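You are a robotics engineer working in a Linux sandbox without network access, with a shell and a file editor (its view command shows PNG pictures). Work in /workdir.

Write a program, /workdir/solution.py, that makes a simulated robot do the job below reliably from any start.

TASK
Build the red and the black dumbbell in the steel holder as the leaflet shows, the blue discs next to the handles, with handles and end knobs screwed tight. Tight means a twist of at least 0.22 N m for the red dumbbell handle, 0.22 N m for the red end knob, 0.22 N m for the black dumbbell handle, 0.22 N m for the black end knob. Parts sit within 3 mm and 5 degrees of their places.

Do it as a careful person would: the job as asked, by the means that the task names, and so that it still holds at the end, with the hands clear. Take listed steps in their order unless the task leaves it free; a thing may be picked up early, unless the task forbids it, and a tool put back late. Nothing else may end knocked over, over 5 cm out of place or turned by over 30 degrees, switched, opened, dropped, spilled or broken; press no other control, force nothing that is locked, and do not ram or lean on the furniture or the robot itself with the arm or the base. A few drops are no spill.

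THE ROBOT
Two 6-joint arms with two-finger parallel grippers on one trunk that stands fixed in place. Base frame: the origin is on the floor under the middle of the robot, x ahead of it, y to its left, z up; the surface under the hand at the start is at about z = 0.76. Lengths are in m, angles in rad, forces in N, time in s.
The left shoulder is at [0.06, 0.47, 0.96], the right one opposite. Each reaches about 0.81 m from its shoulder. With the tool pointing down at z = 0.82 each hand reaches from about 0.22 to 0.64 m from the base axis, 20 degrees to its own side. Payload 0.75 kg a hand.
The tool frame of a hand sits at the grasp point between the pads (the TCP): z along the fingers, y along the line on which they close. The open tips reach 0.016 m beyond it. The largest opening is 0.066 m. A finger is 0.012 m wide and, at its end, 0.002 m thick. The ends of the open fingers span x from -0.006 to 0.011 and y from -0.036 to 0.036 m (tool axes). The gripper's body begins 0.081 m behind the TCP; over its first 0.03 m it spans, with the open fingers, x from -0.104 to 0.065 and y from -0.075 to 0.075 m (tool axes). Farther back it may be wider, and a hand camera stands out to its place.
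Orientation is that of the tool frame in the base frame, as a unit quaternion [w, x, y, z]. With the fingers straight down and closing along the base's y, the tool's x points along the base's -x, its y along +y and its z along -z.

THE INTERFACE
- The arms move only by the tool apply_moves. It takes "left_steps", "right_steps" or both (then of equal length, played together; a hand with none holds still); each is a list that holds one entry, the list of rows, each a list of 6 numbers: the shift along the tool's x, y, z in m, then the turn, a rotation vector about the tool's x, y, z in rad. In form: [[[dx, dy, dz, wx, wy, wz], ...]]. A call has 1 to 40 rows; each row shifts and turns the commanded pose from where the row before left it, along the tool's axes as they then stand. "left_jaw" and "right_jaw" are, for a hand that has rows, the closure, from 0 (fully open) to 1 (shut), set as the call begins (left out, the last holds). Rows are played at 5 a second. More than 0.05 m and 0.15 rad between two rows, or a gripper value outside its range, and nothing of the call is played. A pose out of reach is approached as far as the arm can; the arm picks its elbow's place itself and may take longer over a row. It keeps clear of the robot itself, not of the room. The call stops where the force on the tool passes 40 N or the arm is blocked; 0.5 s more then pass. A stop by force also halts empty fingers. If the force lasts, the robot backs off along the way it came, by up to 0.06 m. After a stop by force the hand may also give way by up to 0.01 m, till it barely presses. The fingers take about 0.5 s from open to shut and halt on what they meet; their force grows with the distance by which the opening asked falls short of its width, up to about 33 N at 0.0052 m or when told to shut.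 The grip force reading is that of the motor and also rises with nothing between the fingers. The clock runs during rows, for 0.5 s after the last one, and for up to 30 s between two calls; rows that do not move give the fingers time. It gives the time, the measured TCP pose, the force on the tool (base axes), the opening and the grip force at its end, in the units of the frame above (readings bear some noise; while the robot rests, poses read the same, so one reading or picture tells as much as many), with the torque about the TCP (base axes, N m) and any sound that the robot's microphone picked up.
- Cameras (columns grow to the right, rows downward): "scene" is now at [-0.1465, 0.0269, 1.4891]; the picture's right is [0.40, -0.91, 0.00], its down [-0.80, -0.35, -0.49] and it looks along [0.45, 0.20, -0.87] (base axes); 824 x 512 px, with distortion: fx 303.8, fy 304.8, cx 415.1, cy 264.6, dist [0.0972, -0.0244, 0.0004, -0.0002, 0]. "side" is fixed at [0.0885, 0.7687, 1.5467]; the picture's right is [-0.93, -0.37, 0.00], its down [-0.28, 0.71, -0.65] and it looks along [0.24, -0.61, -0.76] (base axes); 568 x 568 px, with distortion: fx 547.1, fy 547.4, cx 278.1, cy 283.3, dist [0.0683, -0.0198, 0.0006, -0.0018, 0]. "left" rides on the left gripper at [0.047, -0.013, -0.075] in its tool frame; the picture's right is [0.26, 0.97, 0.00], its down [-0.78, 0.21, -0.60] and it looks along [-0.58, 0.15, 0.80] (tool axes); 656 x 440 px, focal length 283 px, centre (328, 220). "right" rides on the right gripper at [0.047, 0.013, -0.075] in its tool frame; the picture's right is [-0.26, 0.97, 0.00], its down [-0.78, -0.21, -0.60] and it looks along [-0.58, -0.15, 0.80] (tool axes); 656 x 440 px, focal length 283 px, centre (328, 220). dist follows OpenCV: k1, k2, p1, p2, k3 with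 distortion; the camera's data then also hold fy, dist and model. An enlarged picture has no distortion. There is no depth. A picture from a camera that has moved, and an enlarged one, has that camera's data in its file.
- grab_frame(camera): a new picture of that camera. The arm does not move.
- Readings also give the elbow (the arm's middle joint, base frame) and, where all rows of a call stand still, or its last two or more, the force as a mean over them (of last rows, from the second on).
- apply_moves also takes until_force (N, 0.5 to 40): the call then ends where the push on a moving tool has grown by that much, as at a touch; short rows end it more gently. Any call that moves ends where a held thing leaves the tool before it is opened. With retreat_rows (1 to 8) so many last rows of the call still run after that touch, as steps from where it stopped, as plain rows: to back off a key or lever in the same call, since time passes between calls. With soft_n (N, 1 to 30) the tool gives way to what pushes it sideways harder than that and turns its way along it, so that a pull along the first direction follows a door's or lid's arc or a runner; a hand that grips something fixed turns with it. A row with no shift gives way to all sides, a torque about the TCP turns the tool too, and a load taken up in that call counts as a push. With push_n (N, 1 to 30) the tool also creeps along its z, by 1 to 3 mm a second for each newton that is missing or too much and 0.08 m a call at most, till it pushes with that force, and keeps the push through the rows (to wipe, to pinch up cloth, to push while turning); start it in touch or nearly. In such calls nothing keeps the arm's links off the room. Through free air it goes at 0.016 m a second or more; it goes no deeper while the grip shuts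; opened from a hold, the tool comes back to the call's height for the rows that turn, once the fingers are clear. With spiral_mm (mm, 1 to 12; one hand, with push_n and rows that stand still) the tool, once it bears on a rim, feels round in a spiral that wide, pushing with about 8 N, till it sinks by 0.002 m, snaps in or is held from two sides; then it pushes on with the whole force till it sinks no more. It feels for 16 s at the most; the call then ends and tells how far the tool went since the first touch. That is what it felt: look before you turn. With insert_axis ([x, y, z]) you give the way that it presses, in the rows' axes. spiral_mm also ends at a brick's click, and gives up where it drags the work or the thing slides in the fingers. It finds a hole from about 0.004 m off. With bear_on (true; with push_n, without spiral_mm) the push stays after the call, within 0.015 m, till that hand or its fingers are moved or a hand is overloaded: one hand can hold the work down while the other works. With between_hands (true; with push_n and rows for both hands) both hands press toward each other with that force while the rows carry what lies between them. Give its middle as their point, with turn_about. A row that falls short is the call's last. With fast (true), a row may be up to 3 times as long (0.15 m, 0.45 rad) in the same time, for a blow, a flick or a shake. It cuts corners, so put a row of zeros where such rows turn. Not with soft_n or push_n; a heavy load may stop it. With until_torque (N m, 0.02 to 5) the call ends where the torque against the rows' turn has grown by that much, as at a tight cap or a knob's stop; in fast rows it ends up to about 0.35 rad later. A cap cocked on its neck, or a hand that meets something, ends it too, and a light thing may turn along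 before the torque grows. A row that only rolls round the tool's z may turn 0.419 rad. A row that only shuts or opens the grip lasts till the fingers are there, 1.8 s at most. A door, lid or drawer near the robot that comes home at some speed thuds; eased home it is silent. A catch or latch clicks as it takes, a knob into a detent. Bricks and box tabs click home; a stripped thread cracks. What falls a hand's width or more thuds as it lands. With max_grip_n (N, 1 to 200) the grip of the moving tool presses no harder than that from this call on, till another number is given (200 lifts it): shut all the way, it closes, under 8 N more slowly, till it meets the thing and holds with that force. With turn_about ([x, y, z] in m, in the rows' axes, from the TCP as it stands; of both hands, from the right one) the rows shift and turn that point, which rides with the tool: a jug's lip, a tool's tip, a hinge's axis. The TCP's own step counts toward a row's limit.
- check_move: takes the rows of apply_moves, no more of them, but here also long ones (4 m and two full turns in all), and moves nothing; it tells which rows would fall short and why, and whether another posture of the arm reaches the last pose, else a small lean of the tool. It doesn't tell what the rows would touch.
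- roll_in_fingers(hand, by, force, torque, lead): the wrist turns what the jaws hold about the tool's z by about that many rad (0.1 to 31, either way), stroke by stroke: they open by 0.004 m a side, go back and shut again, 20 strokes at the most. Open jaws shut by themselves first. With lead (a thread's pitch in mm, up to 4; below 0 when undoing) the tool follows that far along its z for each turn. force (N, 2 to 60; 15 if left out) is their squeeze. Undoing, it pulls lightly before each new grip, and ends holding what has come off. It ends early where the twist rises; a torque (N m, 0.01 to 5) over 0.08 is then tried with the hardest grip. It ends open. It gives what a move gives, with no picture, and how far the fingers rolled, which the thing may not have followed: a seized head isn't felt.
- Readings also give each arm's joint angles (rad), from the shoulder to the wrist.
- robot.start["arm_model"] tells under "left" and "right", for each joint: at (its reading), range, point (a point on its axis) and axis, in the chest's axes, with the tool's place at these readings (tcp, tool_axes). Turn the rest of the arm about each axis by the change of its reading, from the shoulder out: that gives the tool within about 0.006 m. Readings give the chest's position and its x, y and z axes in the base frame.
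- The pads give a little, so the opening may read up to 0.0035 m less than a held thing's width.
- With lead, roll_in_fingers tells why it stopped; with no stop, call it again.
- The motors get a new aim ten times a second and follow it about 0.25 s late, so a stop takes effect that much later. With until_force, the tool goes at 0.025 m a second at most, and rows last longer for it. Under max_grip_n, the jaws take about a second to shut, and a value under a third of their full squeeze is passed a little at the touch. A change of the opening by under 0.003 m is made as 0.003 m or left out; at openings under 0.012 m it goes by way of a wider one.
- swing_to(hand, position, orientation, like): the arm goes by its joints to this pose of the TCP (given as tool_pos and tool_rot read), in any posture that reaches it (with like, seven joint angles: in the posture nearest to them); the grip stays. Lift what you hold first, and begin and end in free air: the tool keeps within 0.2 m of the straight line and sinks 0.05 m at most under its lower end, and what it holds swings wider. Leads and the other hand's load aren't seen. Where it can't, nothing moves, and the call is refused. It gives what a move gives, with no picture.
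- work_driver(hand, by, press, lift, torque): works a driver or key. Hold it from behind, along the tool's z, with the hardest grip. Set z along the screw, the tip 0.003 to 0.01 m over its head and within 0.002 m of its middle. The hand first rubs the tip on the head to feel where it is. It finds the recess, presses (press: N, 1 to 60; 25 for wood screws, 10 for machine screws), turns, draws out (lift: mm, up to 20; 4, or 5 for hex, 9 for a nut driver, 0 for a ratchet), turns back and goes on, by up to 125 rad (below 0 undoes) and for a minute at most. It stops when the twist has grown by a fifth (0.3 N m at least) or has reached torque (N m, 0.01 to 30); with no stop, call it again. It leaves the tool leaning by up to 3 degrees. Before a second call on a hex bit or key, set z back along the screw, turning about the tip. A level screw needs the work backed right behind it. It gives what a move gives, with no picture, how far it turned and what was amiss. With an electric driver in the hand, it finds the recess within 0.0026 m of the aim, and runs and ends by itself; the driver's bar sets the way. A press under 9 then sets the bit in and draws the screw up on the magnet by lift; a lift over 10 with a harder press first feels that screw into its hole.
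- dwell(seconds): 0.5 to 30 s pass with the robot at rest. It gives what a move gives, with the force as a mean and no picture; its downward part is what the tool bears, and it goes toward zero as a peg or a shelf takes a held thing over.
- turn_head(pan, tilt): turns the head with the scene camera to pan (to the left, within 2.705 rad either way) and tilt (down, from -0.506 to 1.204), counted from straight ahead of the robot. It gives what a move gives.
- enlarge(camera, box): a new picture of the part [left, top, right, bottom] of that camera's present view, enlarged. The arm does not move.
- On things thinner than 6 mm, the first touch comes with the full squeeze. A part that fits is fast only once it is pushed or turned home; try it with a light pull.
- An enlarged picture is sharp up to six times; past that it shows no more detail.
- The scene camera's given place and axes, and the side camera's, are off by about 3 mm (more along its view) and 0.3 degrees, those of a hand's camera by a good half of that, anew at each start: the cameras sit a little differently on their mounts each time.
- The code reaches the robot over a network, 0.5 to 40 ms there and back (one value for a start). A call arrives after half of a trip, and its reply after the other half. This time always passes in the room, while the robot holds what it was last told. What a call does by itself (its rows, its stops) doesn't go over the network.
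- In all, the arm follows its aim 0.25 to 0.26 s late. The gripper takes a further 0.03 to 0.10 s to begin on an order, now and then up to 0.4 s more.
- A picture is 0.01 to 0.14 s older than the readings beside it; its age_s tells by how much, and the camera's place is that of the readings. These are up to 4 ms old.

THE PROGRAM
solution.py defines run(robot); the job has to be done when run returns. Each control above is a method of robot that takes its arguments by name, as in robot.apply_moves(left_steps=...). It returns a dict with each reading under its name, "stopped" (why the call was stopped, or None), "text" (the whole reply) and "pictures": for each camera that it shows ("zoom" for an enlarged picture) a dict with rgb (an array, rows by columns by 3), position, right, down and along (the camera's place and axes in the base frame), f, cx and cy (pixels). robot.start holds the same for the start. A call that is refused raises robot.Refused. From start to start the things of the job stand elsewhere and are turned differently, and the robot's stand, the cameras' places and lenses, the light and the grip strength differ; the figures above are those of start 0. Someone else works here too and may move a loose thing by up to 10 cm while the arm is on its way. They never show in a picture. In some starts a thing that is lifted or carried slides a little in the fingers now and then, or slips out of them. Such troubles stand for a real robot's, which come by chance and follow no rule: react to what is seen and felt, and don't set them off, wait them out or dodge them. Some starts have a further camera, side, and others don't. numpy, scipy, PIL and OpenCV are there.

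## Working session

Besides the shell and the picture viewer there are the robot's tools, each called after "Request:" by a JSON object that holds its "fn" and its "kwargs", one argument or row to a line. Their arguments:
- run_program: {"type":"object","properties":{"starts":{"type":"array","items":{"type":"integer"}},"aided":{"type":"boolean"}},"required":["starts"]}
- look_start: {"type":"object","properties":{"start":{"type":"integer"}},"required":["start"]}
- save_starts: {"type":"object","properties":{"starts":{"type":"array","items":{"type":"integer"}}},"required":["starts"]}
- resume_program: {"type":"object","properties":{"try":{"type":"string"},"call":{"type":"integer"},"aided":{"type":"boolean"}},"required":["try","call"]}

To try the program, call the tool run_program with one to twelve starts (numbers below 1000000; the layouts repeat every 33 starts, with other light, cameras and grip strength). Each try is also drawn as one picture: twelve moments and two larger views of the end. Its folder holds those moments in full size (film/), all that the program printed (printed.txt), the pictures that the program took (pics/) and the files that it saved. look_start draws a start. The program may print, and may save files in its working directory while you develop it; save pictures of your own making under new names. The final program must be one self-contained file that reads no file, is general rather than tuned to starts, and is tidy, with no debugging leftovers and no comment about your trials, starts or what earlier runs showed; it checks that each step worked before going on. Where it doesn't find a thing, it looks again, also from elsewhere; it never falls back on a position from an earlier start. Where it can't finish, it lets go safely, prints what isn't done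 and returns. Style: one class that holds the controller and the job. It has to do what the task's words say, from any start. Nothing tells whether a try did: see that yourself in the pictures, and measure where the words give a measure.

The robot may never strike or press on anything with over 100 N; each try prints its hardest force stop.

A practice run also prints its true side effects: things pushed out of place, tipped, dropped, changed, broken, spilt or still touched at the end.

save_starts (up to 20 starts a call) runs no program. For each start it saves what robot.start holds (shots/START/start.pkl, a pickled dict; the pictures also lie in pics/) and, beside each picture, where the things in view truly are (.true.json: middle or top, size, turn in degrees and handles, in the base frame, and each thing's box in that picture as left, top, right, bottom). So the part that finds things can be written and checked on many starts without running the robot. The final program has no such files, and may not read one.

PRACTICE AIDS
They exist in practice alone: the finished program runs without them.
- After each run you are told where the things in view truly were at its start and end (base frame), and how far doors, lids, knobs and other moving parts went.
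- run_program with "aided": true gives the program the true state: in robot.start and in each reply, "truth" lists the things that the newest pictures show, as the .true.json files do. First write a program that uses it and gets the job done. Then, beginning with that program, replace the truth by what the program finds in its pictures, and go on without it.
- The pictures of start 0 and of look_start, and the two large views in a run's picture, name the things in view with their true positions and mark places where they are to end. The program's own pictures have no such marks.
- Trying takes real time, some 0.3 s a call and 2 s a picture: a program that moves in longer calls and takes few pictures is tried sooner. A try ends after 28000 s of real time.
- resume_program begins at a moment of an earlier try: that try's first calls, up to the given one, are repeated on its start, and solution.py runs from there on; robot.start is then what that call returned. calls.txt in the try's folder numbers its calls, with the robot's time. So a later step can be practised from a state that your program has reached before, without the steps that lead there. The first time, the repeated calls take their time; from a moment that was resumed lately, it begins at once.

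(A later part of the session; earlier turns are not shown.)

```bash
cd /workdir; sed -n 1,520p dev/main.py
```

```text
"""Builds the red and the black dumbbell in the steel holder, in the order of the leaflet.

The head camera finds the parts. Each arm is then calibrated from its own camera's views of the
discs, and every grip and every fit is aimed by that camera. Parts that the arm next to the holder
cannot reach are set down for it by the other arm.
"""
from contextlib import suppress
from itertools import combinations, product
from types import SimpleNamespace as Record

import cv2
import numpy as np
from numpy.linalg import norm
from scipy.optimize import least_squares
from scipy.spatial.transform import Rotation


def rot(vector):
    return cv2.Rodrigues(np.asarray(vector, float))[0]


def rotvec(matrix):
    return Rotation.from_matrix(matrix).as_rotvec()


def wrap(angle, period=2 * np.pi):
    return (angle + period / 2) % period - period / 2


def orthonormal(matrix):
    left, _, right = np.linalg.svd(matrix)
    return left @ right


def turn_between(start, end):
    """The shortest turn from one unit vector to another, as a rotation vector."""
    axis = np.cross(start, end)
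    return axis / max(norm(axis), 1e-9) * np.arctan2(norm(axis), start @ end)


def tool_frame(yaw, lean=0.0):
    """The tool pointing down, turned by yaw, its tips leaning in the direction of yaw."""
    return rot(UP * yaw) @ DOWN @ rot([0, -lean, 0])


def yaw_and_tilt(frame):
    tilt = turn_between(UP, -frame[:, 2])
    level = rot(-tilt) @ frame @ DOWN
    return heading(level[:, 0]), tilt


def lathe(profile, sides=48):
    """Points on rings of (radius, height) round the z axis."""
    angles = (np.arange(sides) + 0.5) * 2 * np.pi / sides
    return np.vstack([np.c_[r * np.cos(angles), r * np.sin(angles), np.full(sides, z)] for r, z in profile])


def puck(radius, height, sides=48, holes=(), rod=()):
    """The shape of a chamfered disc or hexagon, with a hole's edges or a rod on top."""
    profile = [(radius - 0.002, 0), (radius, 0.002), (radius, height - 0.002), (radius - 0.002, height)]
    rod = [(r, z + height) for r, z in rod]
    details = [lathe([edge], sides) for edge in profile] + [lathe([edge]) for edge in (*holes, *rod[-1:])]
    core = radius * np.cos(np.pi / sides)
    return dict(body=lathe(profile, sides), hull=lathe(profile, sides), rings=[], details=details + [lathe(rod, 24)] if rod else details,
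                solid=[(core - 0.001, 0.0013), (core, 0.002), (core, height - 0.002), (core - 0.001, height - 0.0013), *rod],
                radius=radius, shoulder=height, height=rod[-1][1] if rod else height)


def disc(radius, height, mass):
    holes = [(0.0077, 0), (0.0065, 0.0012), (0.0065, height - 0.0012), (0.0077, height)]
    return Record(**puck(radius, height, holes=holes), grip=(0.010, 2 * radius), righting_grips=[(0.010, 2 * radius)], mass=mass)


def resting(shape, frame):
    """The way from the spot under the middle of a part that rests in this attitude to its origin."""
    points = shape.hull @ frame.T
    return -np.r_[points.mean(0)[:2], points[:, 2].min()]


def flipped(shape, pose):
    """The pose in which a part's body fills the same room the other way up."""
    return Record(pos=pose.pos + pose.frame[:, 2] * shape.shoulder, frame=pose.frame * [1, -1, -1])


def tilt_of(frame):
    return np.arccos(np.clip(frame[2, 2], -1, 1))


def heading(vector):
    return np.arctan2(vector[..., 1], vector[..., 0])


def corners(low, high):
    return np.stack(np.meshgrid(*zip(low, high)), -1).reshape(-1, 3)


def lattice(*ranges):
    """All combinations of steps, for ranges given as (half width, step)."""
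    axes = [np.arange(-round(half / step), round(half / step) + 1) * step for half, step in ranges]
    return np.stack(np.meshgrid(*axes), -1).reshape(-1, len(axes))


def project(view, points):
    seen = (points - view.pos) @ view.axes
    return view.centre + view.f * seen[..., :2] / np.maximum(seen[..., 2:], 0.005)


def sample(image, pixels):
    pixels = pixels.astype(np.float32)
    return cv2.remap(image, pixels[..., 0], pixels[..., 1], cv2.INTER_LINEAR)


UP = np.array([0.0, 0.0, 1.0])
DOWN = np.diag([-1.0, 1.0, -1.0])

# Heights and sizes in metres. A part's origin is the middle of its underside.
TABLE, TRAY, SOCKET_FLOOR, SOCKET_RIM = 0.760, 0.764, 0.7725, 0.781
SOCKET_OFFSET, HEX_FLATS, THREAD_PITCH = 0.058, 0.042, 0.00175
DISCS = ('yellow', 'green', 'blue')
LEAFLET = ('end', 'yellow', 'green', 'blue', 'handle', 'blue', 'green', 'yellow', 'knob')
# Profiles, as (radius, height).
ROD = [(0.006, 0.0001), (0.00615, 0.0537), (0.00605, 0.0646), (0.005, 0.066), (0.005, 0.067)]
RUBBER = [(0.014, 0.012), (0.0152, 0.03), (0.016, 0.062), (0.0152, 0.094), (0.014, 0.112)]
SPINDLE = [(0.02, 0.001), (0.02, 0.007), *RUBBER, (0.02, 0.117), (0.02, 0.123), (0.019, 0.124), *((r, z + 0.124) for r, z in ROD)]
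# body: the coloured piece; hull: what it rests on; rings: further edges; details: edges that only a
# close-up shows; solid: the profile that may hide these edges; shoulder: where the next part comes
# to lie; grip: the height and width at which it is carried; turning_grip: the same, for screwing it;
# righting_grips: the same, for standing it up.
KINDS = dict(
    yellow=disc(0.024, 0.015, 0.2), green=disc(0.027, 0.0175, 0.3), blue=disc(0.029, 0.020, 0.4),
    knob=Record(**puck(0.02425, 0.022, 6), grip=(0.011, HEX_FLATS), turning_grip=(0.014, HEX_FLATS),
                righting_grips=[(0.011, HEX_FLATS)], mass=0.22),
    end=Record(**puck(0.02425, 0.022, 6, rod=ROD), grip=(0.074, 0.012), mass=0.3,
               righting_grips=[(0.068, 0.012), (0.05, 0.012), (0.011, HEX_FLATS)]),
    handle=Record(body=lathe(RUBBER, 24), hull=lathe([(0.02, 0), (0.02, 0.124)]), rings=[lathe([SPINDLE[i]]) for i in (1, 8)],
                  details=[lathe([SPINDLE[i]]) for i in (0, 7, 9, -1)] + [lathe(SPINDLE[10:], 24)], solid=SPINDLE, radius=0.020,
                  shoulder=0.124, height=0.191, grip=(0.140, 0.012), turning_grip=(0.119, 0.040),
                  righting_grips=[(0.119, 0.040), (0.145, 0.012), (0.175, 0.012)], mass=0.45))
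# How far over their seats the threaded parts rest before they are screwed, and the twist that they get.
THREADS, TIGHT = dict(handle=0.0053, knob=0.0106), 0.36
HOLDER = Record(body=corners((-0.105, -0.05, 0.001), (0.105, 0.05, 0.0095)), hull=np.zeros((1, 3)), details=[], solid=[],
                rings=[lathe([(0.0338, SOCKET_RIM - TABLE)], 6) + [side * SOCKET_OFFSET, 0, 0] for side in (-1, 1)])
SOCKET = Record(body=None, rings=[lathe([(r, SOCKET_RIM - SOCKET_FLOOR)], 6) for r in (0.0338, 0.0268)], details=[], solid=[])
SOCKET_WALLS = np.vstack([lathe([(0.028, SOCKET_RIM - TABLE)], 18) + [side * SOCKET_OFFSET, 0, 0] for side in (-1, 1)])
KNOB_HOLE = Record(body=None, rings=[lathe([(0.0065, 0)])], details=[], solid=[])
ROD_TIP = Record(body=None, rings=[], details=[lathe([ROD[i]], 32) - UP * 0.067 for i in (1, 2, 4)],
                 solid=[(r, z - 0.067) for r, z in ROD])
# Attitudes in which a fallen part is looked for, and how far a fit may shift and turn from a guess.
ATTITUDES = [rot(UP * yaw) @ rot([0, tilt, 0]) for tilt, step, end in ((90, 12, 180), (70, 20, 360), (45, 30, 360), (22, 45, 360))
             for tilt, yaw in np.radians([(tilt, yaw) for yaw in range(0, end, step)])]
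STANDING, RAISED, FALLEN = np.array([[0.005, 0.005, 0, 0, 0, 0.3], [0.005, 0.005, 0.003, 0, 0, 0.3], [0.005, 0.005, 0.004, 0.12, 0.12, 0.12]])

# The arm: its moving joints, how far friction lets each lag, and the stiffness of each (N m / rad).
JOINTS = [0, 1, 3, 4, 5, 6]
DEADBAND = np.radians([0.2, 0.38, 0.42, 0.12, 0.17, 0.32])
STIFFNESS = np.array([170.0, 170.0, 170.0, 60.0, 40.0, 20.0])
BACK_OFF = np.array([1, -1, -1, 1, 1, 1])
SIDEWAYS = np.array([True, False, False, True, False, True])
RUN_UP = (1, 1, 1, 0.85, 0.7, 0.6, 0.5, 0.4, 0.3, 0.2, 0.1, 0, 0)
UPPER_ARM, FOREARM, HAND, REACH, ROLL_RANGE = 0.3058, 0.300, 0.1997, 0.592, np.radians(165)
PINCH = np.array([0.0015, 0.0, 0.008])
GRIPPER = [((-0.104, -0.075, -0.16), (0.065, 0.075, -0.081)), ((0.025, -0.035, -0.11), (0.07, 0.035, -0.058)),
           ((-0.015, -0.06, -0.081), (0.025, 0.06, -0.03)), ((-0.006, -0.042, -0.03), (0.015, 0.042, 0.016))]
# Expected size of the calibration's terms: joint offsets, shift and tilt of the arm's base,
# shift and tilt of its camera.
FIT_SPREAD = np.repeat([0.05, 0.05, 0.006, 0.006, 0.002, 0.003], 3)
LEANS, MOST_LEAN = np.radians([0, 8, 14, 20, 26, 32, -14, -26]), np.radians(38)
HEXAGON = np.arange(6) * np.pi / 3
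ATTEMPTS = 7


class DumbbellBuilder:
    def __init__(self, robot):
        self.robot, self.reply, self.troubles = robot, robot.start, (RuntimeError, ValueError, robot.Refused)
        self.arms = {name: self.new_arm(name) for name in ('left', 'right')}
        self.parts, self.holder, self.bare_table, self.felt = [], None, [], []
        self.towers = {colour: Record(colour=colour, parts=[], side=0) for colour in ('red', 'black')}

    # ---------------------------------------------------------------- arm model

    def new_arm(self, name):
        model, chest = self.reply['arm_model'][name], np.array(self.reply['chest position'])
        axes, points = np.array(model['axis'])[JOINTS], np.array(model['point'])[JOINTS] + chest
        arm = Record(name=name, at=np.array(model['at'])[JOINTS], axes=axes / norm(axes, axis=1)[:, None],
                     points=points, shoulder=points[1], tcp=np.array(model['tcp']) + chest,
                     frame=orthonormal(np.array(model['tool_axes']).T), fit=np.zeros(18),
                     lead=np.zeros(6), mounts=[], camera=None, held=None, parked=False)
        arm.aim = arm.anchor = self.joints(arm)
        return arm

    def chain(self, arm, q):
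        """The TCP's place and axes, and the Jacobian, at these joint angles."""
        turn, shift, axes, points = np.eye(3), np.zeros(3), [], []
        for axis, point, angle in zip(arm.axes, arm.points, q - arm.at):
            axes.append(turn @ axis)
            points.append(turn @ point + shift)
            step = rot(axis * angle)
            shift, turn = shift + turn @ (point - step @ point), turn @ step
        pos, axes = turn @ arm.tcp + shift, np.array(axes)
        return pos, turn @ arm.frame, np.vstack([np.cross(axes, pos - np.array(points)).T, axes.T])

    def inverse(self, arm, pos, frame, q):
        for _ in range(40):
            here, axes, jacobian = self.chain(arm, q)
            miss = np.r_[pos - here, rotvec(frame @ axes.T)]
            if norm(miss) < 1e-7:
                return q
            step = np.linalg.solve(jacobian.T @ jacobian + 1e-8 * np.eye(6), jacobian.T @ miss)
            q = q + step * min(1, 0.4 / abs(step).max())
        raise RuntimeError(f'the {arm.name} arm cannot reach {np.round(pos, 3)}')

    def joints(self, arm):
        """The joints' readings, made finer by the tool's pose unless the elbow is straight."""
        q, (w, x, y, z) = np.array(self.reply[arm.name + '_joint angles'])[JOINTS], self.reply[arm.name + '_tool_rot']
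        if q[2] < 0.4:
            return q
        return self.inverse(arm, np.array(self.reply[arm.name + '_tool_pos']), Rotation.from_quat([x, y, z, w]).as_matrix(), q)

    def pose(self, arm, q=None, fit=None):
        """Where the tool truly is when the joints read q."""
        q, fit = self.joints(arm) if q is None else q, arm.fit if fit is None else fit
        pos, frame, _ = self.chain(arm, q + fit[:6])
        tilt = rot(fit[9:12])
        return tilt @ (pos - arm.shoulder) + arm.shoulder + fit[6:9], tilt @ frame

    def joints_for(self, arm, pos, frame, near):
        back = rot(-arm.fit[9:12])
        pos = back @ (pos - arm.shoulder - arm.fit[6:9]) + arm.shoulder
        return self.inverse(arm, pos, back @ frame, near + arm.fit[:6]) - arm.fit[:6]

    def sag(self, arm, q):
        """How far the joints must be led to carry what the hand holds."""
        mass = arm.held.part.shape.mass if arm.held else 0.0
        return self.chain(arm, q)[2][2] * 9.81 * mass / STIFFNESS

    def bearing(self, arm, pos):
        return heading(pos - arm.shoulder)

    def overreach(self, arm, pos, frame):
        return norm(pos - HAND * frame[..., 2] - arm.shoulder - arm.fit[6:9], axis=-1) - REACH

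    def within_reach(self, arm, points, frames, anchor=np.zeros(3)):
        """Tool poses with the tool's point `anchor` at the points, leant outward as far as reach demands."""
        points, frames = np.reshape(points, (-1, 3)), np.array(frames).reshape(-1, 3, 3)
        bearing = self.bearing(arm, points)
        outward = np.c_[np.sin(bearing), -np.cos(bearing), np.zeros(len(points))]
        for _ in range(8):
            excess = np.clip(self.overreach(arm, points - frames @ anchor, frames), 0, 0.03)
            if excess.max() < 0.0003:
                break
            frames = Rotation.from_rotvec(outward * excess[:, None] / (0.85 * (HAND + anchor[2]))).as_matrix() @ frames
        return points - frames @ anchor, frames

    # ---------------------------------------------------------------- motion

    def command(self, arm, aims, jaw=None, **options):
        """Leads the joints through the aims; tells why it stopped, if it did. Rows hold four decimals."""
        rows, (pos, frame, _) = [], self.chain(arm, arm.aim)
        for aim in aims:
            end, axes, _ = self.chain(arm, aim)
            count = int(max(norm(end - pos) / 0.045, norm(rotvec(frame.T @ axes)) / 0.14)) + 1
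            for q in np.linspace(arm.aim, aim, count + 1)[1:]:
                end, axes, _ = self.chain(arm, q)
                row = np.r_[frame.T @ (end - pos), rotvec(frame.T @ axes)].round(4)
                pos, frame = pos + frame @ row[:3], frame @ rot(row[3:])
                rows.append(row.tolist())
            arm.aim = aim
        arm.aim = self.inverse(arm, pos, frame, arm.aim)
        if jaw is not None:
            options[arm.name + '_jaw'] = jaw
        arm.parked = False
        for first in range(0, len(rows), 40):
            self.reply = self.robot.apply_moves(**{arm.name + '_steps': [rows[first:first + 40]]}, **options)
            if self.reply['stopped']:
                arm.aim = arm.anchor = self.joints(arm)
                arm.lead = np.zeros(6)
                break
        if arm.held and self.gap(arm) < arm.held.gap - 0.008:
            (pos, frame), part = self.pose(arm), arm.held.part
            part.pos, part.frame = np.r_[(pos + frame @ arm.held.pos)[:2], TRAY], np.eye(3)
            part.lost, arm.held = True, None
            raise RuntimeError(f'the {part.name} slipped out of the {arm.name} hand')
        if self.reply['stopped'] and 'until_torque' not in options:
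            raise RuntimeError(f'the {arm.name} arm was stopped: {self.reply["stopped"]}')
        return self.reply['stopped']

    def follow(self, arm, poses, **options):
        """Takes the tool through true poses, leading each joint by its friction and its load."""
        aims = []
        for pos, frame in poses:
            goal = self.joints_for(arm, pos, frame, arm.anchor)
            moved = abs(goal - arm.anchor) > 0.001
            arm.lead = np.where(moved, np.sign(goal - arm.anchor) * DEADBAND, arm.lead)
            arm.anchor = np.where(moved, goal, arm.anchor)
            aims.append(goal + arm.lead + self.sag(arm, goal))
        return self.command(arm, aims + aims[-1:], **options)

    def settle(self, arm):
        """In free air the motors' aim, which no reading tells, lies within the friction of the joints."""
        q = arm.anchor = self.joints(arm)
        arm.lead = np.clip(arm.aim - self.sag(arm, q) - q, -DEADBAND, DEADBAND)
        arm.aim = q + arm.lead + self.sag(arm, q)

    def line(self, arm, start, end, step=0.03):
        """Poses on a straight line; the hand turns the way round that its wrist allows."""
        (pos0, frame0), (pos1, frame1) = start, end
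        (yaw0, tilt0), (yaw1, tilt1) = yaw_and_tilt(frame0), yaw_and_tilt(frame1)
        yaw0, yaw1 = (self.bearing(arm, p) + wrap(y - self.bearing(arm, p)) for p, y in ((pos0, yaw0), (pos1, yaw1)))
        count = int(max(norm(pos1 - pos0) / step, np.hypot(yaw1 - yaw0, norm(tilt1 - tilt0)) / 0.12)) + 1
        share = np.linspace(0, 1, count + 1)[1:, None]
        frames = Rotation.from_rotvec(tilt0 + share * (tilt1 - tilt0)) * Rotation.from_rotvec(UP * (yaw0 + share * (yaw1 - yaw0)))
        return self.within_reach(arm, pos0 + share * (pos1 - pos0), frames.as_matrix() @ DOWN)

    def glide(self, arm, pos, frame, step=0.015):
        self.follow(arm, zip(*self.line(arm, self.pose(arm), (pos, frame), step)))
        self.settle(arm)

    def align(self, arm, pos, frame, tolerance):
        """Comes to rest on a pose from above.

        The joints stick, so those that move the hand sideways and those that move it up and out
        each repeat the same run-up until they have stopped in the right place."""
        point = arm.held.pos if arm.held else PINCH
        goal = self.joints_for(arm, pos, frame, self.joints(arm))
        rising = np.linalg.solve(self.chain(arm, goal)[2], [0, 0, 0.012, 0, 0, 0])
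        side = np.where(abs(rising) > DEADBAND / 2, np.sign(rising), BACK_OFF)
        back, sag = side * np.clip(abs(rising), 3 * DEADBAND, 0.1), self.sag(arm, goal)
        arm.lead, astray, q = np.where(SIDEWAYS, 0, -side * DEADBAND), np.ones(6, bool), goal
        for attempt in range(10):
            end = np.where(astray, goal - side * DEADBAND, q + arm.lead) + sag
            self.command(arm, [end + astray * back * share for share in RUN_UP])
            q = self.joints(arm)
            here, axes = self.pose(arm, q)
            miss = (here + axes @ point - pos - frame @ point) @ rot(UP * self.bearing(arm, pos))
            out, across, up = abs(miss) > np.array([1, 1, 3]) * tolerance * (1 + attempt / 8)
            tried, astray = astray, np.where(SIDEWAYS, across, out or up)
            arm.aim = arm.aim + tried * (q - goal) * np.where(astray, 0.9 if attempt == 0 else 0.5, 1)
            if not astray.any():
                break
        arm.anchor = q

    def plumb(self, arm, height, step=0.003):
        """Takes the TCP straight up or down to a height; gives how far above that it stays."""
        pos, frame = self.pose(arm, arm.anchor)
        heights = np.linspace(pos[2], height, int(abs(height - pos[2]) / step) + 2)[1:]
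        points = np.array([[pos[0], pos[1], z] for z in heights])
        self.follow(arm, zip(*self.within_reach(arm, points, [frame] * len(points))))
        return self.pose(arm)[0][2] - height

    def sink(self, arm, height, slack, step=0.0015):
        """Goes down to a height, and presses on gently while it lags; tells whether it came within `slack`."""
        for extra in (0, 0.003, 0.006):
            lag = self.plumb(arm, height - extra, step) - extra
            if lag < slack or self.reply[arm.name + '_ft_force'][2] > 15:
                break
        return lag < slack

    def gap(self, arm):
        return self.reply[arm.name + '_finger_gap']

    def open_hand(self, arm):
        for _ in range(3):
            self.command(arm, [arm.aim] * 2, jaw=0, max_grip_n=200)
            if self.gap(arm) > 0.063:
                break

    def shut_hand(self, arm, force=200):
        for _ in range(4):
            self.command(arm, [arm.aim] * 2, jaw=1, max_grip_n=force)
            if self.reply[arm.name + '_grasp_force'] > min(15, 0.7 * force):
                break

    # ---------------------------------------------------------------- room to move

    def obstacles(self, ignore=(), above=0.0):
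        """Rows of x, y, z and radius for the trays' pins, all that was felt, the sockets, the parts and the things behind the work."""
        rows = [[*(part.slot + UP * 0.01), 0.007] for part in self.parts if norm(part.slot - part.pos) > 0.01] + self.felt
        rows += [[*point, 0.005] for point in self.holder.pos + SOCKET_WALLS @ self.holder.frame.T]
        for part in self.parts:
            if not any(part is other for other in [*ignore, *(arm.held.part for arm in self.arms.values() if arm.held)]):
                shape, bulge = part.shape, UP * np.sin(tilt_of(part.frame))
                for top, radius in ((shape.shoulder, shape.radius), (shape.height, 0.006)):
                    rows += [[*(part.pos + part.frame[:, 2] * h + bulge * radius), radius] for h in np.arange(top, 0, -0.025)]
        back = max(part.slot[0] for part in self.parts) + 0.11
        rows += [[back + 0.4 * (z - TABLE), y, z, 0.01] for z in (0.86, 0.89, 0.92, 0.95, 0.98)
                 for y in self.holder.pos[1] + np.arange(-0.24, 0.25, 0.04)]
        return np.array([row for row in rows if row[2] > above])

    def surroundings(self):
        """The obstacles for a hand on its way. Away from the work, other things may stand anywhere on the table."""
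        places = [0.5, 0.05, TABLE + 0.17] + lattice((0.24, 0.08), (0.72, 0.08), (0, 1))
        work = np.array([self.holder.pos] + [part.slot for part in self.parts])
        places = places[norm(places[:, None, :2] - work[:, :2], axis=2).min(1) > 0.18]
        return np.vstack([self.obstacles(above=TRAY + 0.03), np.c_[places, np.full(len(places), 0.05)]])

    def forearm(self, arm, positions, frames):
        """For each tool pose, the wrist and the way to it from the elbow."""
        wrist = positions - HAND * frames[..., 2]
        span = norm(wrist - arm.shoulder, axis=1)[:, None]
        along = (wrist - arm.shoulder) / span
        upward = UP - along * along[:, 2:]
        rise = np.sqrt(np.maximum(UPPER_ARM * FOREARM - span ** 2 / 4, 0))
        return wrist, along * span / 2 - upward / norm(upward, axis=1)[:, None] * rise

    def clearance(self, arm, positions, frames, obstacles):
        """For each tool pose, the least distance of gripper, load and forearm from the obstacles."""
        points, radii = obstacles[:, :3], obstacles[:, 3]
        local = (points - positions[:, None]) @ frames
        boxes = [(low, high, 0.0) for low, high in GRIPPER]
        if arm.held:
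            shape, held = arm.held.part.shape, arm.held
            for h in np.arange(0, shape.shoulder, 0.025):
                foot = held.pos + held.frame[:, 2] * h
                boxes.append((foot - 0.025 * UP, foot, shape.radius))
        least = np.full(len(positions), np.inf)
        for low, high, rounding in boxes:
            outside = np.maximum(np.array(low) - local, local - high)
            sideways = np.hypot(*np.maximum(outside[..., :2], 0).transpose(2, 0, 1)) + np.minimum(outside[..., :2].max(-1), 0)
            least = np.minimum(least, np.maximum(sideways - radii - rounding, outside[..., 2]).min(1))
        wrist, forearm = self.forearm(arm, positions, frames)
        offset = points - (wrist - forearm)[:, None]
        share = np.clip(offset @ forearm[..., None] / FOREARM ** 2, 0, 1)
        return np.minimum(least, (norm(offset - share * forearm[:, None], axis=2) - radii - 0.04).min(1))

    def travel(self, arm, pos, frame):
        """Moves from one pose in free air to another, over or round whatever stands between them."""
        start, axes = self.pose(arm)
        obstacles = self.surroundings()
        hang = norm(arm.held.pos) if arm.held else 0.016
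        across = np.cross(UP, pos - start) / max(norm((pos - start)[:2]), 1e-6)
        best = (np.inf, None)
        for height in np.arange(TRAY + 0.05 + hang, 1.12 + hang / 2, 0.03):
            first, last = (np.r_[p[:2], max(p[2], height)] for p in (start, pos))
            climb = first[2] - start[2] + last[2] - pos[2]
            for swerve in (0, 0.06, -0.06, 0.12, -0.12, 0.18, -0.18):
                if climb + abs(swerve) > best[0]:
                    continue
                points, frames = self.line(arm, (first, axes), (last, frame), 0.03 / (1 + 8 * abs(swerve)))
                bow = np.sin(np.linspace(0, np.pi, len(points) + 1)[1:, None]) * across * swerve
                points, frames = self.within_reach(arm, points + bow, frames)
                reach = norm((points - arm.shoulder)[:, :2], axis=1)
                room = self.clearance(arm, points, frames, obstacles)
                cost = (climb + abs(swerve) + 20 * np.maximum(0.03 - room, 0).max() + 4 * np.maximum(0.03 - room, 0).mean()
                        + 20 * max(0.2 - reach.min(), 0) + 2 * max(0.85 + frames[:, 2, 2].max(), 0))
                if cost < best[0]:
                    best = (cost, first, last, list(zip(points, frames)))
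        _, first, last, poses = best
        rise = list(zip(*self.line(arm, (start, axes), (first, axes), 0.02)))
        descent = list(zip(*self.line(arm, (last, frame), (pos, frame), 0.02)))
        self.follow(arm, rise + poses + descent)
        self.settle(arm)

    def park(self, arm):
        if not arm.parked:
            pos = arm.shoulder + [0.24, 0.13 * np.sign(arm.shoulder[1]), 0.14]
            if self.parts:
                self.travel(arm, pos, tool_frame(0))
            else:
                start, axes = self.pose(arm)
                self.glide(arm, np.r_[start[:2], max(start[2], pos[2])], axes, 0.03)
                self.glide(arm, pos, tool_frame(0), 0.04)
            arm.parked = True

    def strain(self, arm, point, rise, frames, obstacles):
        """For each attitude of the tool, the cost of having its pinch at a point and up to `rise` above.

        It grows near the end of the reach, near obstacles and the table, and with the wrist straight or bent hard.
        The least room that the tool has there is given along with it."""
        cost, least, body = 0, np.inf, np.vstack([corners(*box) for box in GRIPPER[:2]])
        for height in (0, rise):
            positions = point + UP * height - frames @ PINCH
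            excess = self.overreach(arm, positions, frames)
            room = np.minimum(self.clearance(arm, positions, frames, obstacles), positions[:, 2] + (frames[:, 2] @ body.T).min(1) - TABLE)
            bend = np.arccos(np.clip((self.forearm(arm, positions, frames)[1] * frames[..., 2]).sum(1) / FOREARM, -1, 1))
            cost = (cost + 1000 * np.maximum(excess, 0) + 20 * np.maximum(excess + 0.015, 0)
                    + 3000 * np.maximum(0.018 - room, 0) ** 2 + 30 * np.maximum(abs(bend - 1.2) - 0.85, 0))
            least = np.minimum(least, room)
        return cost, least

    def posture(self, arm, point, rise, lean, obstacles, yaws=None):
        """The best of these yaws, or of all, for the tool to have its pinch at a point; with its cost."""
        bearing = self.bearing(arm, point)
        rolls = np.radians(np.arange(-150, 151, 15)) if yaws is None else wrap(np.asarray(yaws) - bearing)
        frames = np.array([tool_frame(bearing + roll, lean) for roll in rolls])
        cost, room = self.strain(arm, point, rise, frames, obstacles)
        cost += 0.1 * abs(rolls) + abs(lean) + 6 * lean ** 2 + 100 * (abs(rolls) > ROLL_RANGE - abs(lean) / 3)
        return Record(arm=arm, cost=cost.min(), room=room[cost.argmin()], yaw=bearing + rolls[cost.argmin()], lean=lean)

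    def station(self, arm, place, distance, roll, lean=0.0):
        """Takes the hand's camera to about this distance over a place, or higher where something is in the way."""
        frame = tool_frame(self.bearing(arm, place) + roll, lean)
        pos = place - frame @ [0.047 - 0.3 * distance, 0, distance - 0.075]
        while self.clearance(arm, *self.within_reach(arm, pos, frame), self.surroundings())[0] < 0.03 and pos[2] < 1.1:
            pos = pos + UP * 0.03
        self.travel(arm, pos, frame)

    # ---------------------------------------------------------------- seeing

    def look(self, camera, around=None, width=None):
        """A picture with its camera; enlarged to `width` pixels round a pixel if these are given."""
        if around is None:
            picture = self.robot.grab_frame(camera=camera)['pictures'][camera]
        else:
            full = np.array(self.robot.start['pictures'][camera]['rgb'].shape[1::-1])
            size = np.round(full * min(width / full[0], 1))
            corner = np.clip(np.round(around - size / 2), 0, full - size)
            box = [int(v) for v in (*corner, *(corner + size))]
            picture = self.robot.enlarge(camera=camera, box=box)['pictures']['zoom']
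        view = self.new_view(picture)
        if camera in self.arms:
            arm = self.arms[camera]
            view.q, view.gap = self.joints(arm), self.gap(arm)
            pos, frame, _ = self.chain(arm, view.q)
            view.mount = np.c_[frame.T @ view.axes, frame.T @ (view.pos - pos)]
            arm.mounts.append(view.mount)
            if around is None:
                arm.camera = Record(mount=view.mount, f=view.f, centre=view.centre, size=view.clear.shape)
            self.hide_fingers(self.on_tool(arm, view), view.gap)
            view = self.in_room(arm, view)
        return view
```

```bash
cd /workdir; sed -n 520,900p dev/main.py
```

```text
        return view

    def new_view(self, picture):
        rgb = picture['rgb']
        smooth = cv2.GaussianBlur(rgb, (0, 0), 0.7)
        hue, saturation, value = cv2.cvtColor(smooth, cv2.COLOR_RGB2HSV).astype(int).transpose(2, 0, 1)
        light = np.percentile(value, 80)
        wood = (hue > 11) & (hue < 27) & (saturation > 45) & (saturation < 125) & (value > 0.5 * light)
        warmth = (smooth[..., 0] - smooth[..., 2].astype(float)) / (smooth.sum(2) + 1)
        wood_warmth, wood_saturation = (np.median(warmth[wood]), np.median(saturation[wood])) if wood.mean() > 0.05 else (0.12, 85)
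        masks = dict(yellow=(hue > 17) & (hue < 36) & (saturation > wood_saturation + 55) & (value > 55),
                     green=(hue > 48) & (hue < 85) & (saturation > 85) & (value > 30),
                     blue=(hue > 100) & (hue < 122) & (saturation > 105) & (value > 45),
                     red=((hue < 7) | (hue > 168)) & (saturation > 105) & (value > 35),
                     black=np.clip(np.log(0.75 * light / (value + 1)), 0, 1.2) * (saturation < 90),
                     steel=(warmth < wood_warmth - 0.06) & (saturation < 90))
        return Record(image=rgb.astype(np.float32), masks={k: m.astype(np.float32) for k, m in dict(masks, wood=wood).items()},
                      clear=np.ones(rgb.shape[:2], np.float32), f=picture['f'], pos=np.array(picture['position']),
                      centre=np.array([picture['cx'], picture['cy']]) - 0.5,
                      axes=orthonormal(np.stack([picture['right'], picture['down'], picture['along']], 1)))

    def on_tool(self, arm, view, fit=None, mount=None):
        """A hand camera's view in the tool's frame."""
        fit, mount = arm.fit if fit is None else fit, np.mean(arm.mounts, 0) if mount is None else mount
        return Record(**{**vars(view), 'pos': mount[:, 3] + fit[12:15], 'axes': rot(fit[15:18]) @ mount[:, :3]})

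    def in_room(self, arm, view, fit=None):
        """A hand camera's view in the base frame."""
        view, (pos, frame) = self.on_tool(arm, view, fit, view.mount), self.pose(arm, view.q, fit)
        view.pos, view.axes = pos + frame @ view.pos, frame @ view.axes
        return view

    def close_up(self, arm, point, size):
        """An enlarged picture by the hand's camera, `size` metres wide, round a point."""
        camera = self.in_room(arm, Record(**vars(arm.camera), q=self.joints(arm)))
        width = camera.f * size / max((point - camera.pos) @ camera.axes[:, 2], 0.05)
        return self.look(arm.name, project(camera, point), max(width, 110))

    def hide(self, view, points, layer=None):
        """Blanks the part of a picture that a convex thing covers."""
        cv2.fillConvexPoly(view.clear if layer is None else layer, cv2.convexHull(project(view, points).astype(np.int32)), 0.0)

    def hide_fingers(self, view, gap):
        finger = np.vstack([corners((-0.002, 0, 0.016), (0.008, 0.003, 0.016)), corners((-0.012, 0, -0.04), (0.027, 0.025, -0.04))])
        for side in (-1, 1):
            self.hide(view, (finger + [0, gap / 2, 0]) * [1, side, 1])

    def hide_column(self, view, pos, frame, radius, low, high):
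        self.hide(view, lathe([(radius, low), (radius, high)], 16) @ frame.T + pos)

    def search(self, view, shape, colour, places, frames):
        """Scores a shape that rests at many places: its colour should fill its outline and stop there.

        Gives (score, origin, frame) for the best poses that differ."""
        mask, rows = view.masks[colour], [np.zeros(13)]
        blurred, angles = cv2.blur(mask, (9, 9)), np.arange(16) * np.pi / 8
        for frame in frames:
            points = shape.body[::3 if len(shape.body) > 24 else 1] @ frame.T
            origins = places + resting(shape, frame)
            origins = origins[sample(blurred, project(view, origins + points.mean(0))[None])[0] > 0.25]
            if len(origins) == 0:
                continue
            pixels = project(view, origins[:, None] + points)
            extreme = (pixels @ np.array([np.cos(angles), np.sin(angles)])).argmax(1)
            vertices = np.take_along_axis(pixels, extreme[..., None], 1)
            sides = np.roll(vertices, -1, 1) - vertices
            lengths = norm(sides, axis=2) + 1e-9
            margin = 0.005 * view.f / norm(origins - view.pos, axis=1)[:, None, None]
            outward = sides[..., ::-1] * [1, -1] / lengths[..., None] * margin
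            score = 0
            for share in (1 / 6, 1 / 2, 5 / 6):
                rim = vertices + sides * share
                score = score + (sample(mask, rim - outward * 0.6) + sample(mask, rim - outward * 1.6)
                                 - sample(mask, rim + outward * 0.6) - sample(mask, rim + outward * 1.6)) / 6
            rows.append(np.c_[(score * lengths).sum(1) / lengths.sum(1), origins, np.tile(frame.ravel(), (len(origins), 1))])
        rows, peaks = np.vstack(rows), []
        while rows[:, 0].max() > 0.25 and len(peaks) < 10:
            best = rows[rows[:, 0].argmax()].copy()
            peaks.append((best[0], best[1:4], best[4:].reshape(3, 3)))
            rows[np.hypot(norm(rows[:, 1:4] - best[1:4], axis=1), 0.1 * norm(rows[:, 6::3] - best[6::3], axis=1)) < 0.03, 0] = 0
        return peaks

    def edges(self, view, pixels, normals, reach, colour):
        """Seeks the edge along each normal; with a colour, only where that colour ends."""
        steps = np.arange(-np.ceil(reach) - 3, np.ceil(reach) + 3.1, 0.5)
        lines = pixels[:, None] + normals[:, None] * steps[:, None]
        profile = sample(view.image, lines)
        if colour not in (None, 'black'):
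            profile -= profile.mean(2, keepdims=True)
        strength = norm(profile[:, 7:-5] - profile[:, 5:-7], axis=2)
        valid = strength > 3
        if colour:
            inside = sample(view.masks[colour], lines)
            valid &= inside[:, 1:-11] - inside[:, 11:-1] > (0.3 if colour == 'black' else 0.5)
        best, row = np.clip((strength * valid).argmax(1), 1, strength.shape[1] - 2), np.arange(len(pixels))
        before, peak, after = strength[row, best - 1], strength[row, best], strength[row, best + 1]
        offset = steps[6:-6][best] + np.clip((before - after) / (before - 2 * peak + after - 1e-6) / 4, -0.5, 0.5)
        visible = (sample(view.clear, lines) > 0.5).all(1)
        return pixels + normals * offset[:, None], valid[row, best] & visible, visible

    def contour(self, view, shape, points, pos, frame, count):
        """Evenly spread points on a ring or on a body's outline, with their outward normals in the picture.

        Those that the shape itself hides are left out."""
        pixels = project(view, points @ frame.T + pos)
        is_ring = np.ptp(points[:, 2]) == 0
        first = np.arange(len(points)) if is_ring else cv2.convexHull(pixels.astype(np.float32), returnPoints=False)[:, 0]
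        second = np.roll(first, -1)
        sides = pixels[second] - pixels[first]
        lengths = norm(sides, axis=1) + 1e-9
        normals = sides[:, ::-1] * [1, -1] / lengths[:, None]
        normals *= np.sign(((pixels[first] - pixels.mean(0)) * normals).sum(1))[:, None]
        ends = np.cumsum(lengths)
        marks = (np.arange(count) + 0.5) / count * ends[-1]
        side = np.searchsorted(ends, marks)
        share = ((ends[side] - marks) / lengths[side])[:, None]
        points, normals = points[first[side]] * share + points[second[side]] * (1 - share), normals[side]
        if not shape.solid:
            return points, normals
        sight = (view.pos - pos) @ frame - points
        rays = points[:, None] + sight[:, None] / norm(sight, axis=1)[:, None, None] * np.linspace(0.03, 0.44, 60)[:, None] ** 2
        radii, heights = np.transpose(shape.solid)
        seen = (norm(rays[..., :2], axis=2) > np.interp(rays[..., 2], heights, radii, 0, 0) - 0.0003).all(1)
        return points[seen], normals[seen]

    def curves(self, shape, colour, fine):
        """The edges of a shape to look for: points, how many samples, and the colour inside.

        Without a colour every edge counts; with one, the rings join in once the fit is fine."""
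        further = shape.rings + shape.details if colour is None else shape.rings if fine else []
        return [(shape.body, 96, colour)] * (shape.body is not None) + [(points, 72 if np.ptp(points[:, 2]) else 36, None) for points in further]

    def track(self, view, shape, colour, pos, frame, spread, reach, pivot=0.0):
        """Fits a shape to the edges within `reach` of it. `spread` tells how far it may shift, and turn
        about the point on its axis at the height `pivot`.

        The support of the result is the share of its visible edges that are found in the picture."""
        pivot, change = UP * pivot, np.zeros(6)
        scale = view.f / max(((pos + frame @ pivot) - view.pos) @ view.axes[:, 2], 0.03)

        def moved(change):
            turned = rot(change[3:] * spread[3:]) @ frame
            return pos + frame @ pivot + change[:3] * spread[:3] - turned @ pivot, turned

        def misses(change):
            place, turned = moved(change)
            return ((project(view, points @ turned.T + place) - pixels) * normals).sum(1)

        for distance in (reach, reach * 0.6, reach * 0.3, 0.001, 0.0005) if colour else (reach, reach * 0.6):
            (place, turned), matches, in_sight = moved(change), [(np.zeros((0, 3)), np.zeros((0, 2)), np.zeros((0, 2)))], 0
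            for curve, count, inside in self.curves(shape, colour, distance <= 0.001):
                points, normals = self.contour(view, shape, curve, place, turned, count)
                if len(points) == 0:
                    continue
                pixels, good, visible = self.edges(view, project(view, points @ turned.T + place), normals,
                                                   max(distance * scale, 1.5), inside)
                matches.append((points[good], pixels[good], normals[good]))
                in_sight += visible.sum()
            points, pixels, normals = (np.vstack(column) for column in zip(*matches))
            if len(points) < 16:
                return Record(pos=pos, frame=frame, support=0.0)
            softness = max(0.6, distance * scale / 6)
            change = least_squares(lambda c: np.r_[np.arcsinh(misses(c) / softness), c], change, loss='soft_l1', max_nfev=15).x
        close = abs(misses(change)) < max(1.0, (0.0003 if colour else 0.00015) * scale)
        place, turned = moved(change)
        return Record(pos=place, frame=turned, support=close.sum() / max(in_sight, 40),
                      points=points[close], pixels=pixels[close], normals=normals[close])

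    def sweep(self, view, shape, pos, frame, shifts, turns, blur, spread, pivot=0.0):
        """Tries all these shifts and turns of a shape against the edges of a close-up, and refines the best.

        The score of the result tells how well the picture's edges run along the shape's, from 0 to 1;
        its evidence grows with every edge that is there and falls with every one that is not."""
        sigma = max(blur * view.f / ((pos - view.pos) @ view.axes[:, 2]), 0.8)
        smooth = cv2.GaussianBlur(view.image, (0, 0), sigma)
        right, down = (cv2.Sobel(smooth, cv2.CV_32F, *order) * sigma / 8 for order in ((1, 0), (0, 1)))
        weight = view.clear / ((right ** 2 + down ** 2).sum(2) + 3)
        grain = np.dstack([(right ** 2 - down ** 2).sum(2) * weight, 2 * (right * down).sum(2) * weight, view.clear])

        def tally(pos, frame, shifts):
            found = [self.contour(view, shape, curve, pos, frame, count) for curve, count, _ in self.curves(shape, None, True)]
            points, (x, y) = np.vstack([points for points, _ in found]), np.vstack([normals for _, normals in found]).T
            values = sample(grain, project(view, points @ frame.T + pos + shifts[:, None]))
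            return values[..., 0] @ (x * x - y * y) + values[..., 1] @ (2 * x * y), np.maximum(values[..., 2].sum(1), 0.4 * len(x))

        best = (-np.inf, pos, frame)
        for turn in turns:
            turned = rot(turn) @ frame
            place = pos + (frame - turned)[:, 2] * pivot
            found, sought = tally(place, turned, shifts)
            merit = found - 0.2 * sought
            best = max(best, (merit.max(), place + shifts[merit.argmax()], turned), key=lambda tried: tried[0])
        fit = self.track(view, shape, None, best[1], best[2], spread, 2 * blur, pivot)
        found, sought = np.ravel(tally(fit.pos, fit.frame, np.zeros((1, 3))))
        fit.score, fit.evidence = found / sought, found - 0.4 * sought
        return fit

    # ---------------------------------------------------------------- survey and calibration

    def overview(self, attempt=0):
        """The head camera's picture of the work, with both arms out of the way."""
        for arm in self.arms.values():
            self.park(arm)
        middle = np.array([0.42, self.holder.pos[1] if self.holder else 0.04, TABLE])
        self.reply = self.robot.turn_head(pan=0.8 * middle[1] + 0.15 * np.sin(2 * attempt), tilt=0.9)
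        view = self.new_view(self.robot.grab_frame(camera='scene')['pictures']['scene'])
        return self.look('scene', project(view, middle), view.f * (1.4 + 0.15 * attempt))

    def table_grid(self, z, step, depth=0.2):
        return [0.425, 0.05, z] + lattice((depth, step), (0.65, step), (0, 1))

    def spot_holder(self, view):
        """Once the holder is known, it is sought only near its place. What is built on it hides some of its edges."""
        places, guesses, fits = self.table_grid(TABLE, 0.007), [], []
        if self.holder:
            places, guesses = places[norm(places - self.holder.pos, axis=1) < 0.14], [(1, self.holder.pos, self.holder.frame)]
        guesses += self.search(view, HOLDER, 'steel', places, [rot(UP * yaw) for yaw in np.radians(np.arange(0, 180, 7.5))])
        for _, place, frame in guesses:
            if self.holder and frame[:, 0] @ self.holder.frame[:, 0] < 0:
                frame = frame @ rot(UP * np.pi)
            seen = Record(**{**vars(view), 'clear': view.clear.copy()})
            for part in (part for part in self.parts if part.mounted):
                self.hide(seen, place + (part.pos + part.shape.hull - self.holder.pos) @ self.holder.frame @ frame.T)
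            fits.append(self.track(seen, HOLDER, 'steel', place, frame, np.array([0.01, 0.01, 0, 0, 0, 0.1]), 0.008))
        return max((fit for fit in fits if fit.support > 0.55), key=lambda fit: fit.support, default=None)

    def spot_bare_table(self, view):
        """Places on the table with nothing but wood around them."""
        places = self.table_grid(TABLE, 0.025)
        wood = sample(view.masks['wood'], project(view, places[:, None] + lathe([(r, 0) for r in (0.01, 0.025, 0.04, 0.05)], 24)))
        return list(places[wood.mean(1) > 0.98])

    def spot(self, view, kind, colour, places, frames=(np.eye(3),), spread=STANDING):
        """All that looks like a part of this kind and colour, the likeliest first."""
        shape, found = KINDS[kind], []
        for score, place, frame in self.search(view, shape, colour, places, frames):
            away = (place - view.pos) * [1, 1, 0] / norm((place - view.pos)[:2])
            fits = [self.track(view, shape, colour, place + away * shift, frame @ rot(UP * spin), spread, 0.005, shape.shoulder / 2)
                    for spin in ((0, np.pi / 6) if kind in ('end', 'knob') else (0,))
                    for shift in ((-0.007, 0, 0.007, 0.014) if kind == 'handle' else (0,))]
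            fit = max(fits, key=lambda fit: fit.support)
            fit.score = (score + 3 * fit.support) / 4
            if fit.score > 0.5:
                found.append(fit)
        return sorted(found, key=lambda fit: -fit.score)

    def rod_contrast(self, view, pos):
        """How much stands out over a hexagon: an end has a rod there, a knob has nothing."""
        across = np.cross(UP, pos - view.pos)
        points = pos + UP * np.linspace(0.03, 0.085, 20)[:, None, None] + np.linspace(-0.008, 0.008, 13)[:, None] * across / norm(across)
        return abs(np.diff(sample(view.image, project(view, points)), axis=1)).mean()

    def identify(self, view):
        """Names the eighteen parts in an overview; gives nothing unless all are seen."""
        parts, middles, grid = [], {}, self.table_grid(TRAY, 0.0041)

        def add(kind, colour, owner, fit):
            name = f'{kind} disc of the {owner} dumbbell' if kind in DISCS else f'{colour} {kind}'
            parts.append(Record(name=name, kind=kind, shape=KINDS[kind], colour=colour, owner=owner, pos=fit.pos,
                                frame=fit.frame, slot=fit.pos, lost=False, mounted=False, missed=[]))

        discs = {colour: self.spot(view, colour, colour, grid)[:4] for colour in DISCS}
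        if any(len(fits) < 4 for fits in discs.values()):
            return []
        for colour in self.towers:
            handles, hexagons = ([fit for fit in self.spot(view, kind, colour, grid)
                                  if min(norm(fit.pos - disc.pos) for fits in discs.values() for disc in fits) < 0.2]
                                 for kind in ('handle', 'knob'))
            if len(handles) < 1 or len(hexagons) < 2:
                return []
            knob, end = sorted(hexagons[:2], key=lambda fit: self.rod_contrast(view, fit.pos))
            for kind, fit in (('end', end), ('handle', handles[0]), ('knob', knob)):
                add(kind, colour, colour, fit)
            middles[colour] = (end.pos + handles[0].pos + knob.pos) / 3
        for colour, fits in discs.items():
            fits.sort(key=lambda fit: fit.pos @ (middles['black'] - middles['red']))
            for owner, fit in zip(('red', 'red', 'black', 'black'), fits):
                add(colour, colour, owner, fit)
        return parts

    def survey(self):
        for attempt in range(4):
            view = self.overview(attempt)
            self.holder = self.spot_holder(view)
            self.parts = self.identify(view) if self.holder else []
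            if self.parts:
                self.bare_table = self.spot_bare_table(view)
                return
        raise RuntimeError('the holder and the eighteen parts were not all found')

    def review(self):
        """Looks the table over again. It follows the holder, and notes which loose parts have left their places."""
        for attempt in range(3):
            view = self.overview(attempt)
            self.bare_table, found = self.spot_bare_table(view), self.spot_holder(view)
            if found:
                break
        if found and norm(found.pos - self.holder.pos) > 0.008:
            turn = found.frame @ self.holder.frame.T
            for part in (part for part in self.parts if part.mounted):
                part.pos, part.frame = found.pos + turn @ (part.pos - self.holder.pos), turn @ part.frame
            self.holder = found
        for part in self.resting_parts():
            places = part.pos + lattice((0.008, 0.004), (0.008, 0.004), (0, 1))
            part.lost = not any(norm(fit.pos - part.pos) < 0.012 for fit in self.spot(view, part.kind, part.colour, places))

    def resting_parts(self):
        """The loose parts that stand in known places with nothing on top of them."""
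        held = [arm.held.part for arm in self.arms.values() if arm.held]
        loose = [part for part in self.parts if not (part.mounted or part.lost or any(part is other for other in held))]
        return [part for part in loose if tilt_of(part.frame) < 0.1
                and not any(norm(other.pos - part.pos - UP * part.shape.height) < 0.01 for other in loose)]

    def sight_discs(self, arm, view, discs):
        """Finds the discs in a hand camera's picture, which may point some degrees off."""
        view, blobs = self.in_room(arm, view), []
        for colour in DISCS:
            _, _, stats, centres = cv2.connectedComponentsWithStats(view.masks[colour].astype(np.uint8))
            blobs += [(colour, centre) for stat, centre in zip(stats[1:], centres[1:]) if 200 < stat[4] < 9000]
        discs = [disc for disc in discs if (disc.pos - view.pos) @ view.axes[:, 2] > 0.08]
        pairs = [(disc, centre, centre - project(view, disc.pos + UP * disc.shape.height / 2))
                 for disc in discs for colour, centre in blobs if colour == disc.colour]
        pairs = [pair for pair in pairs if norm(pair[2]) < 65]
        groups = [[other for other in pairs if norm(other[2] - pair[2]) < 16] for pair in pairs]
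        group = max(groups, key=len, default=[])

        def shifted(change):
            return Record(**{**vars(view), 'pos': view.pos + change[:3] * 0.006, 'axes': rot(change[3:] * 0.05) @ view.axes})

        if len(group) >= 3:
            points = np.array([disc.pos + UP * disc.shape.height / 2 for disc, _, _ in group])
            centres = np.array([centre for _, centre, _ in group])
            view = shifted(least_squares(lambda c: np.r_[(project(shifted(c), points) - centres).ravel() / 2, c],
                                         np.zeros(6), loss='soft_l1').x)
        fits = [(disc, self.track(view, disc.shape, disc.colour, disc.pos, np.eye(3), np.array([0.005, 0.005, 0.004, 0, 0, 0]), 0.007))
                for disc in discs if sample(view.clear, project(view, disc.pos)[None, None]).item() > 0.5]
        return [(disc, fit) for disc, fit in fits if fit.support > 0.7 and len(fit.points) > 50]

    def sight_fingertips(self, arm, view):
        """The inner edges of the fingertips in a picture; they tell where the camera sits on the tool."""
        seen, matches = self.on_tool(arm, view), []
        seen.clear = np.ones_like(seen.clear)
        for side in (-1, 1):
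            points = np.array([[x, side * (view.gap / 2 - 0.0002), 0.016] for x in np.linspace(0, 0.006, 5)])
            pixels = project(seen, points)
            along = (pixels[-1] - pixels[0]) / norm(pixels[-1] - pixels[0])
            normals = np.tile(side * along[::-1] * [1, -1], (len(points), 1))
            pixels, good, _ = self.edges(seen, pixels, normals, 12, 'black')
            good &= sample(view.masks['black'], (pixels + normals * np.arange(4, 16)[:, None, None])).max(0) < 0.3
            matches.append((points[good], pixels[good], normals[good]))
        return [np.vstack(column) for column in zip(*matches)]

    def adjust(self, arm, sightings, discs):
        """Fits the arm's errors to all the edges that its camera has seen; gives the usual miss in pixels.

        The discs' places, and how far each colour's outline seems shrunk, are fitted along with them."""
        index = {id(disc): i for i, disc in enumerate(discs)}

        def misses(x):
            fit, shrinks, shifts = x[:18] * FIT_SPREAD, 0.4 + 0.3 * x[18:21], x[21:].reshape(-1, 2) * 0.002
            rows = []
            for view, seen, (points, pixels, normals) in sightings:
                rows.append(((project(self.on_tool(arm, view, fit), points) - pixels) * normals).sum(1))
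                view = self.in_room(arm, view, fit)
                for disc, match in seen:
                    at = match.points[::4] + disc.pos + np.r_[shifts[index[id(disc)]], 0]
                    rows.append(((project(view, at) - match.pixels[::4]) * match.normals[::4]).sum(1)
                                - shrinks[DISCS.index(disc.colour)])
            return np.r_[np.concatenate(rows) / 0.5, x]

        start = np.r_[arm.fit / FIT_SPREAD, np.zeros(3 + 2 * len(discs))]
        result = least_squares(misses, start, loss='soft_l1', max_nfev=25)
        arm.fit = result.x[:18] * FIT_SPREAD
        return np.median(abs(result.fun)) * 0.5

    def calibrate(self, arm):
        """Looks at the discs from several postures and learns where the tool truly is."""
        discs = [part for part in self.parts if part.kind in DISCS]
        own = np.mean(sorted((disc.pos for disc in discs), key=lambda p: norm(p - arm.shoulder))[:6], axis=0)
        shared = min((disc.pos for disc in discs), key=lambda p: max(norm(p - a.shoulder) for a in self.arms.values()))
        stations = [(own, 0.36, 0, 0), (own, 0.38, 1.7, 0.2), (own, 0.35, -1.9, -0.2), ((own + shared) / 2, 0.38, -1.5, 0),
```

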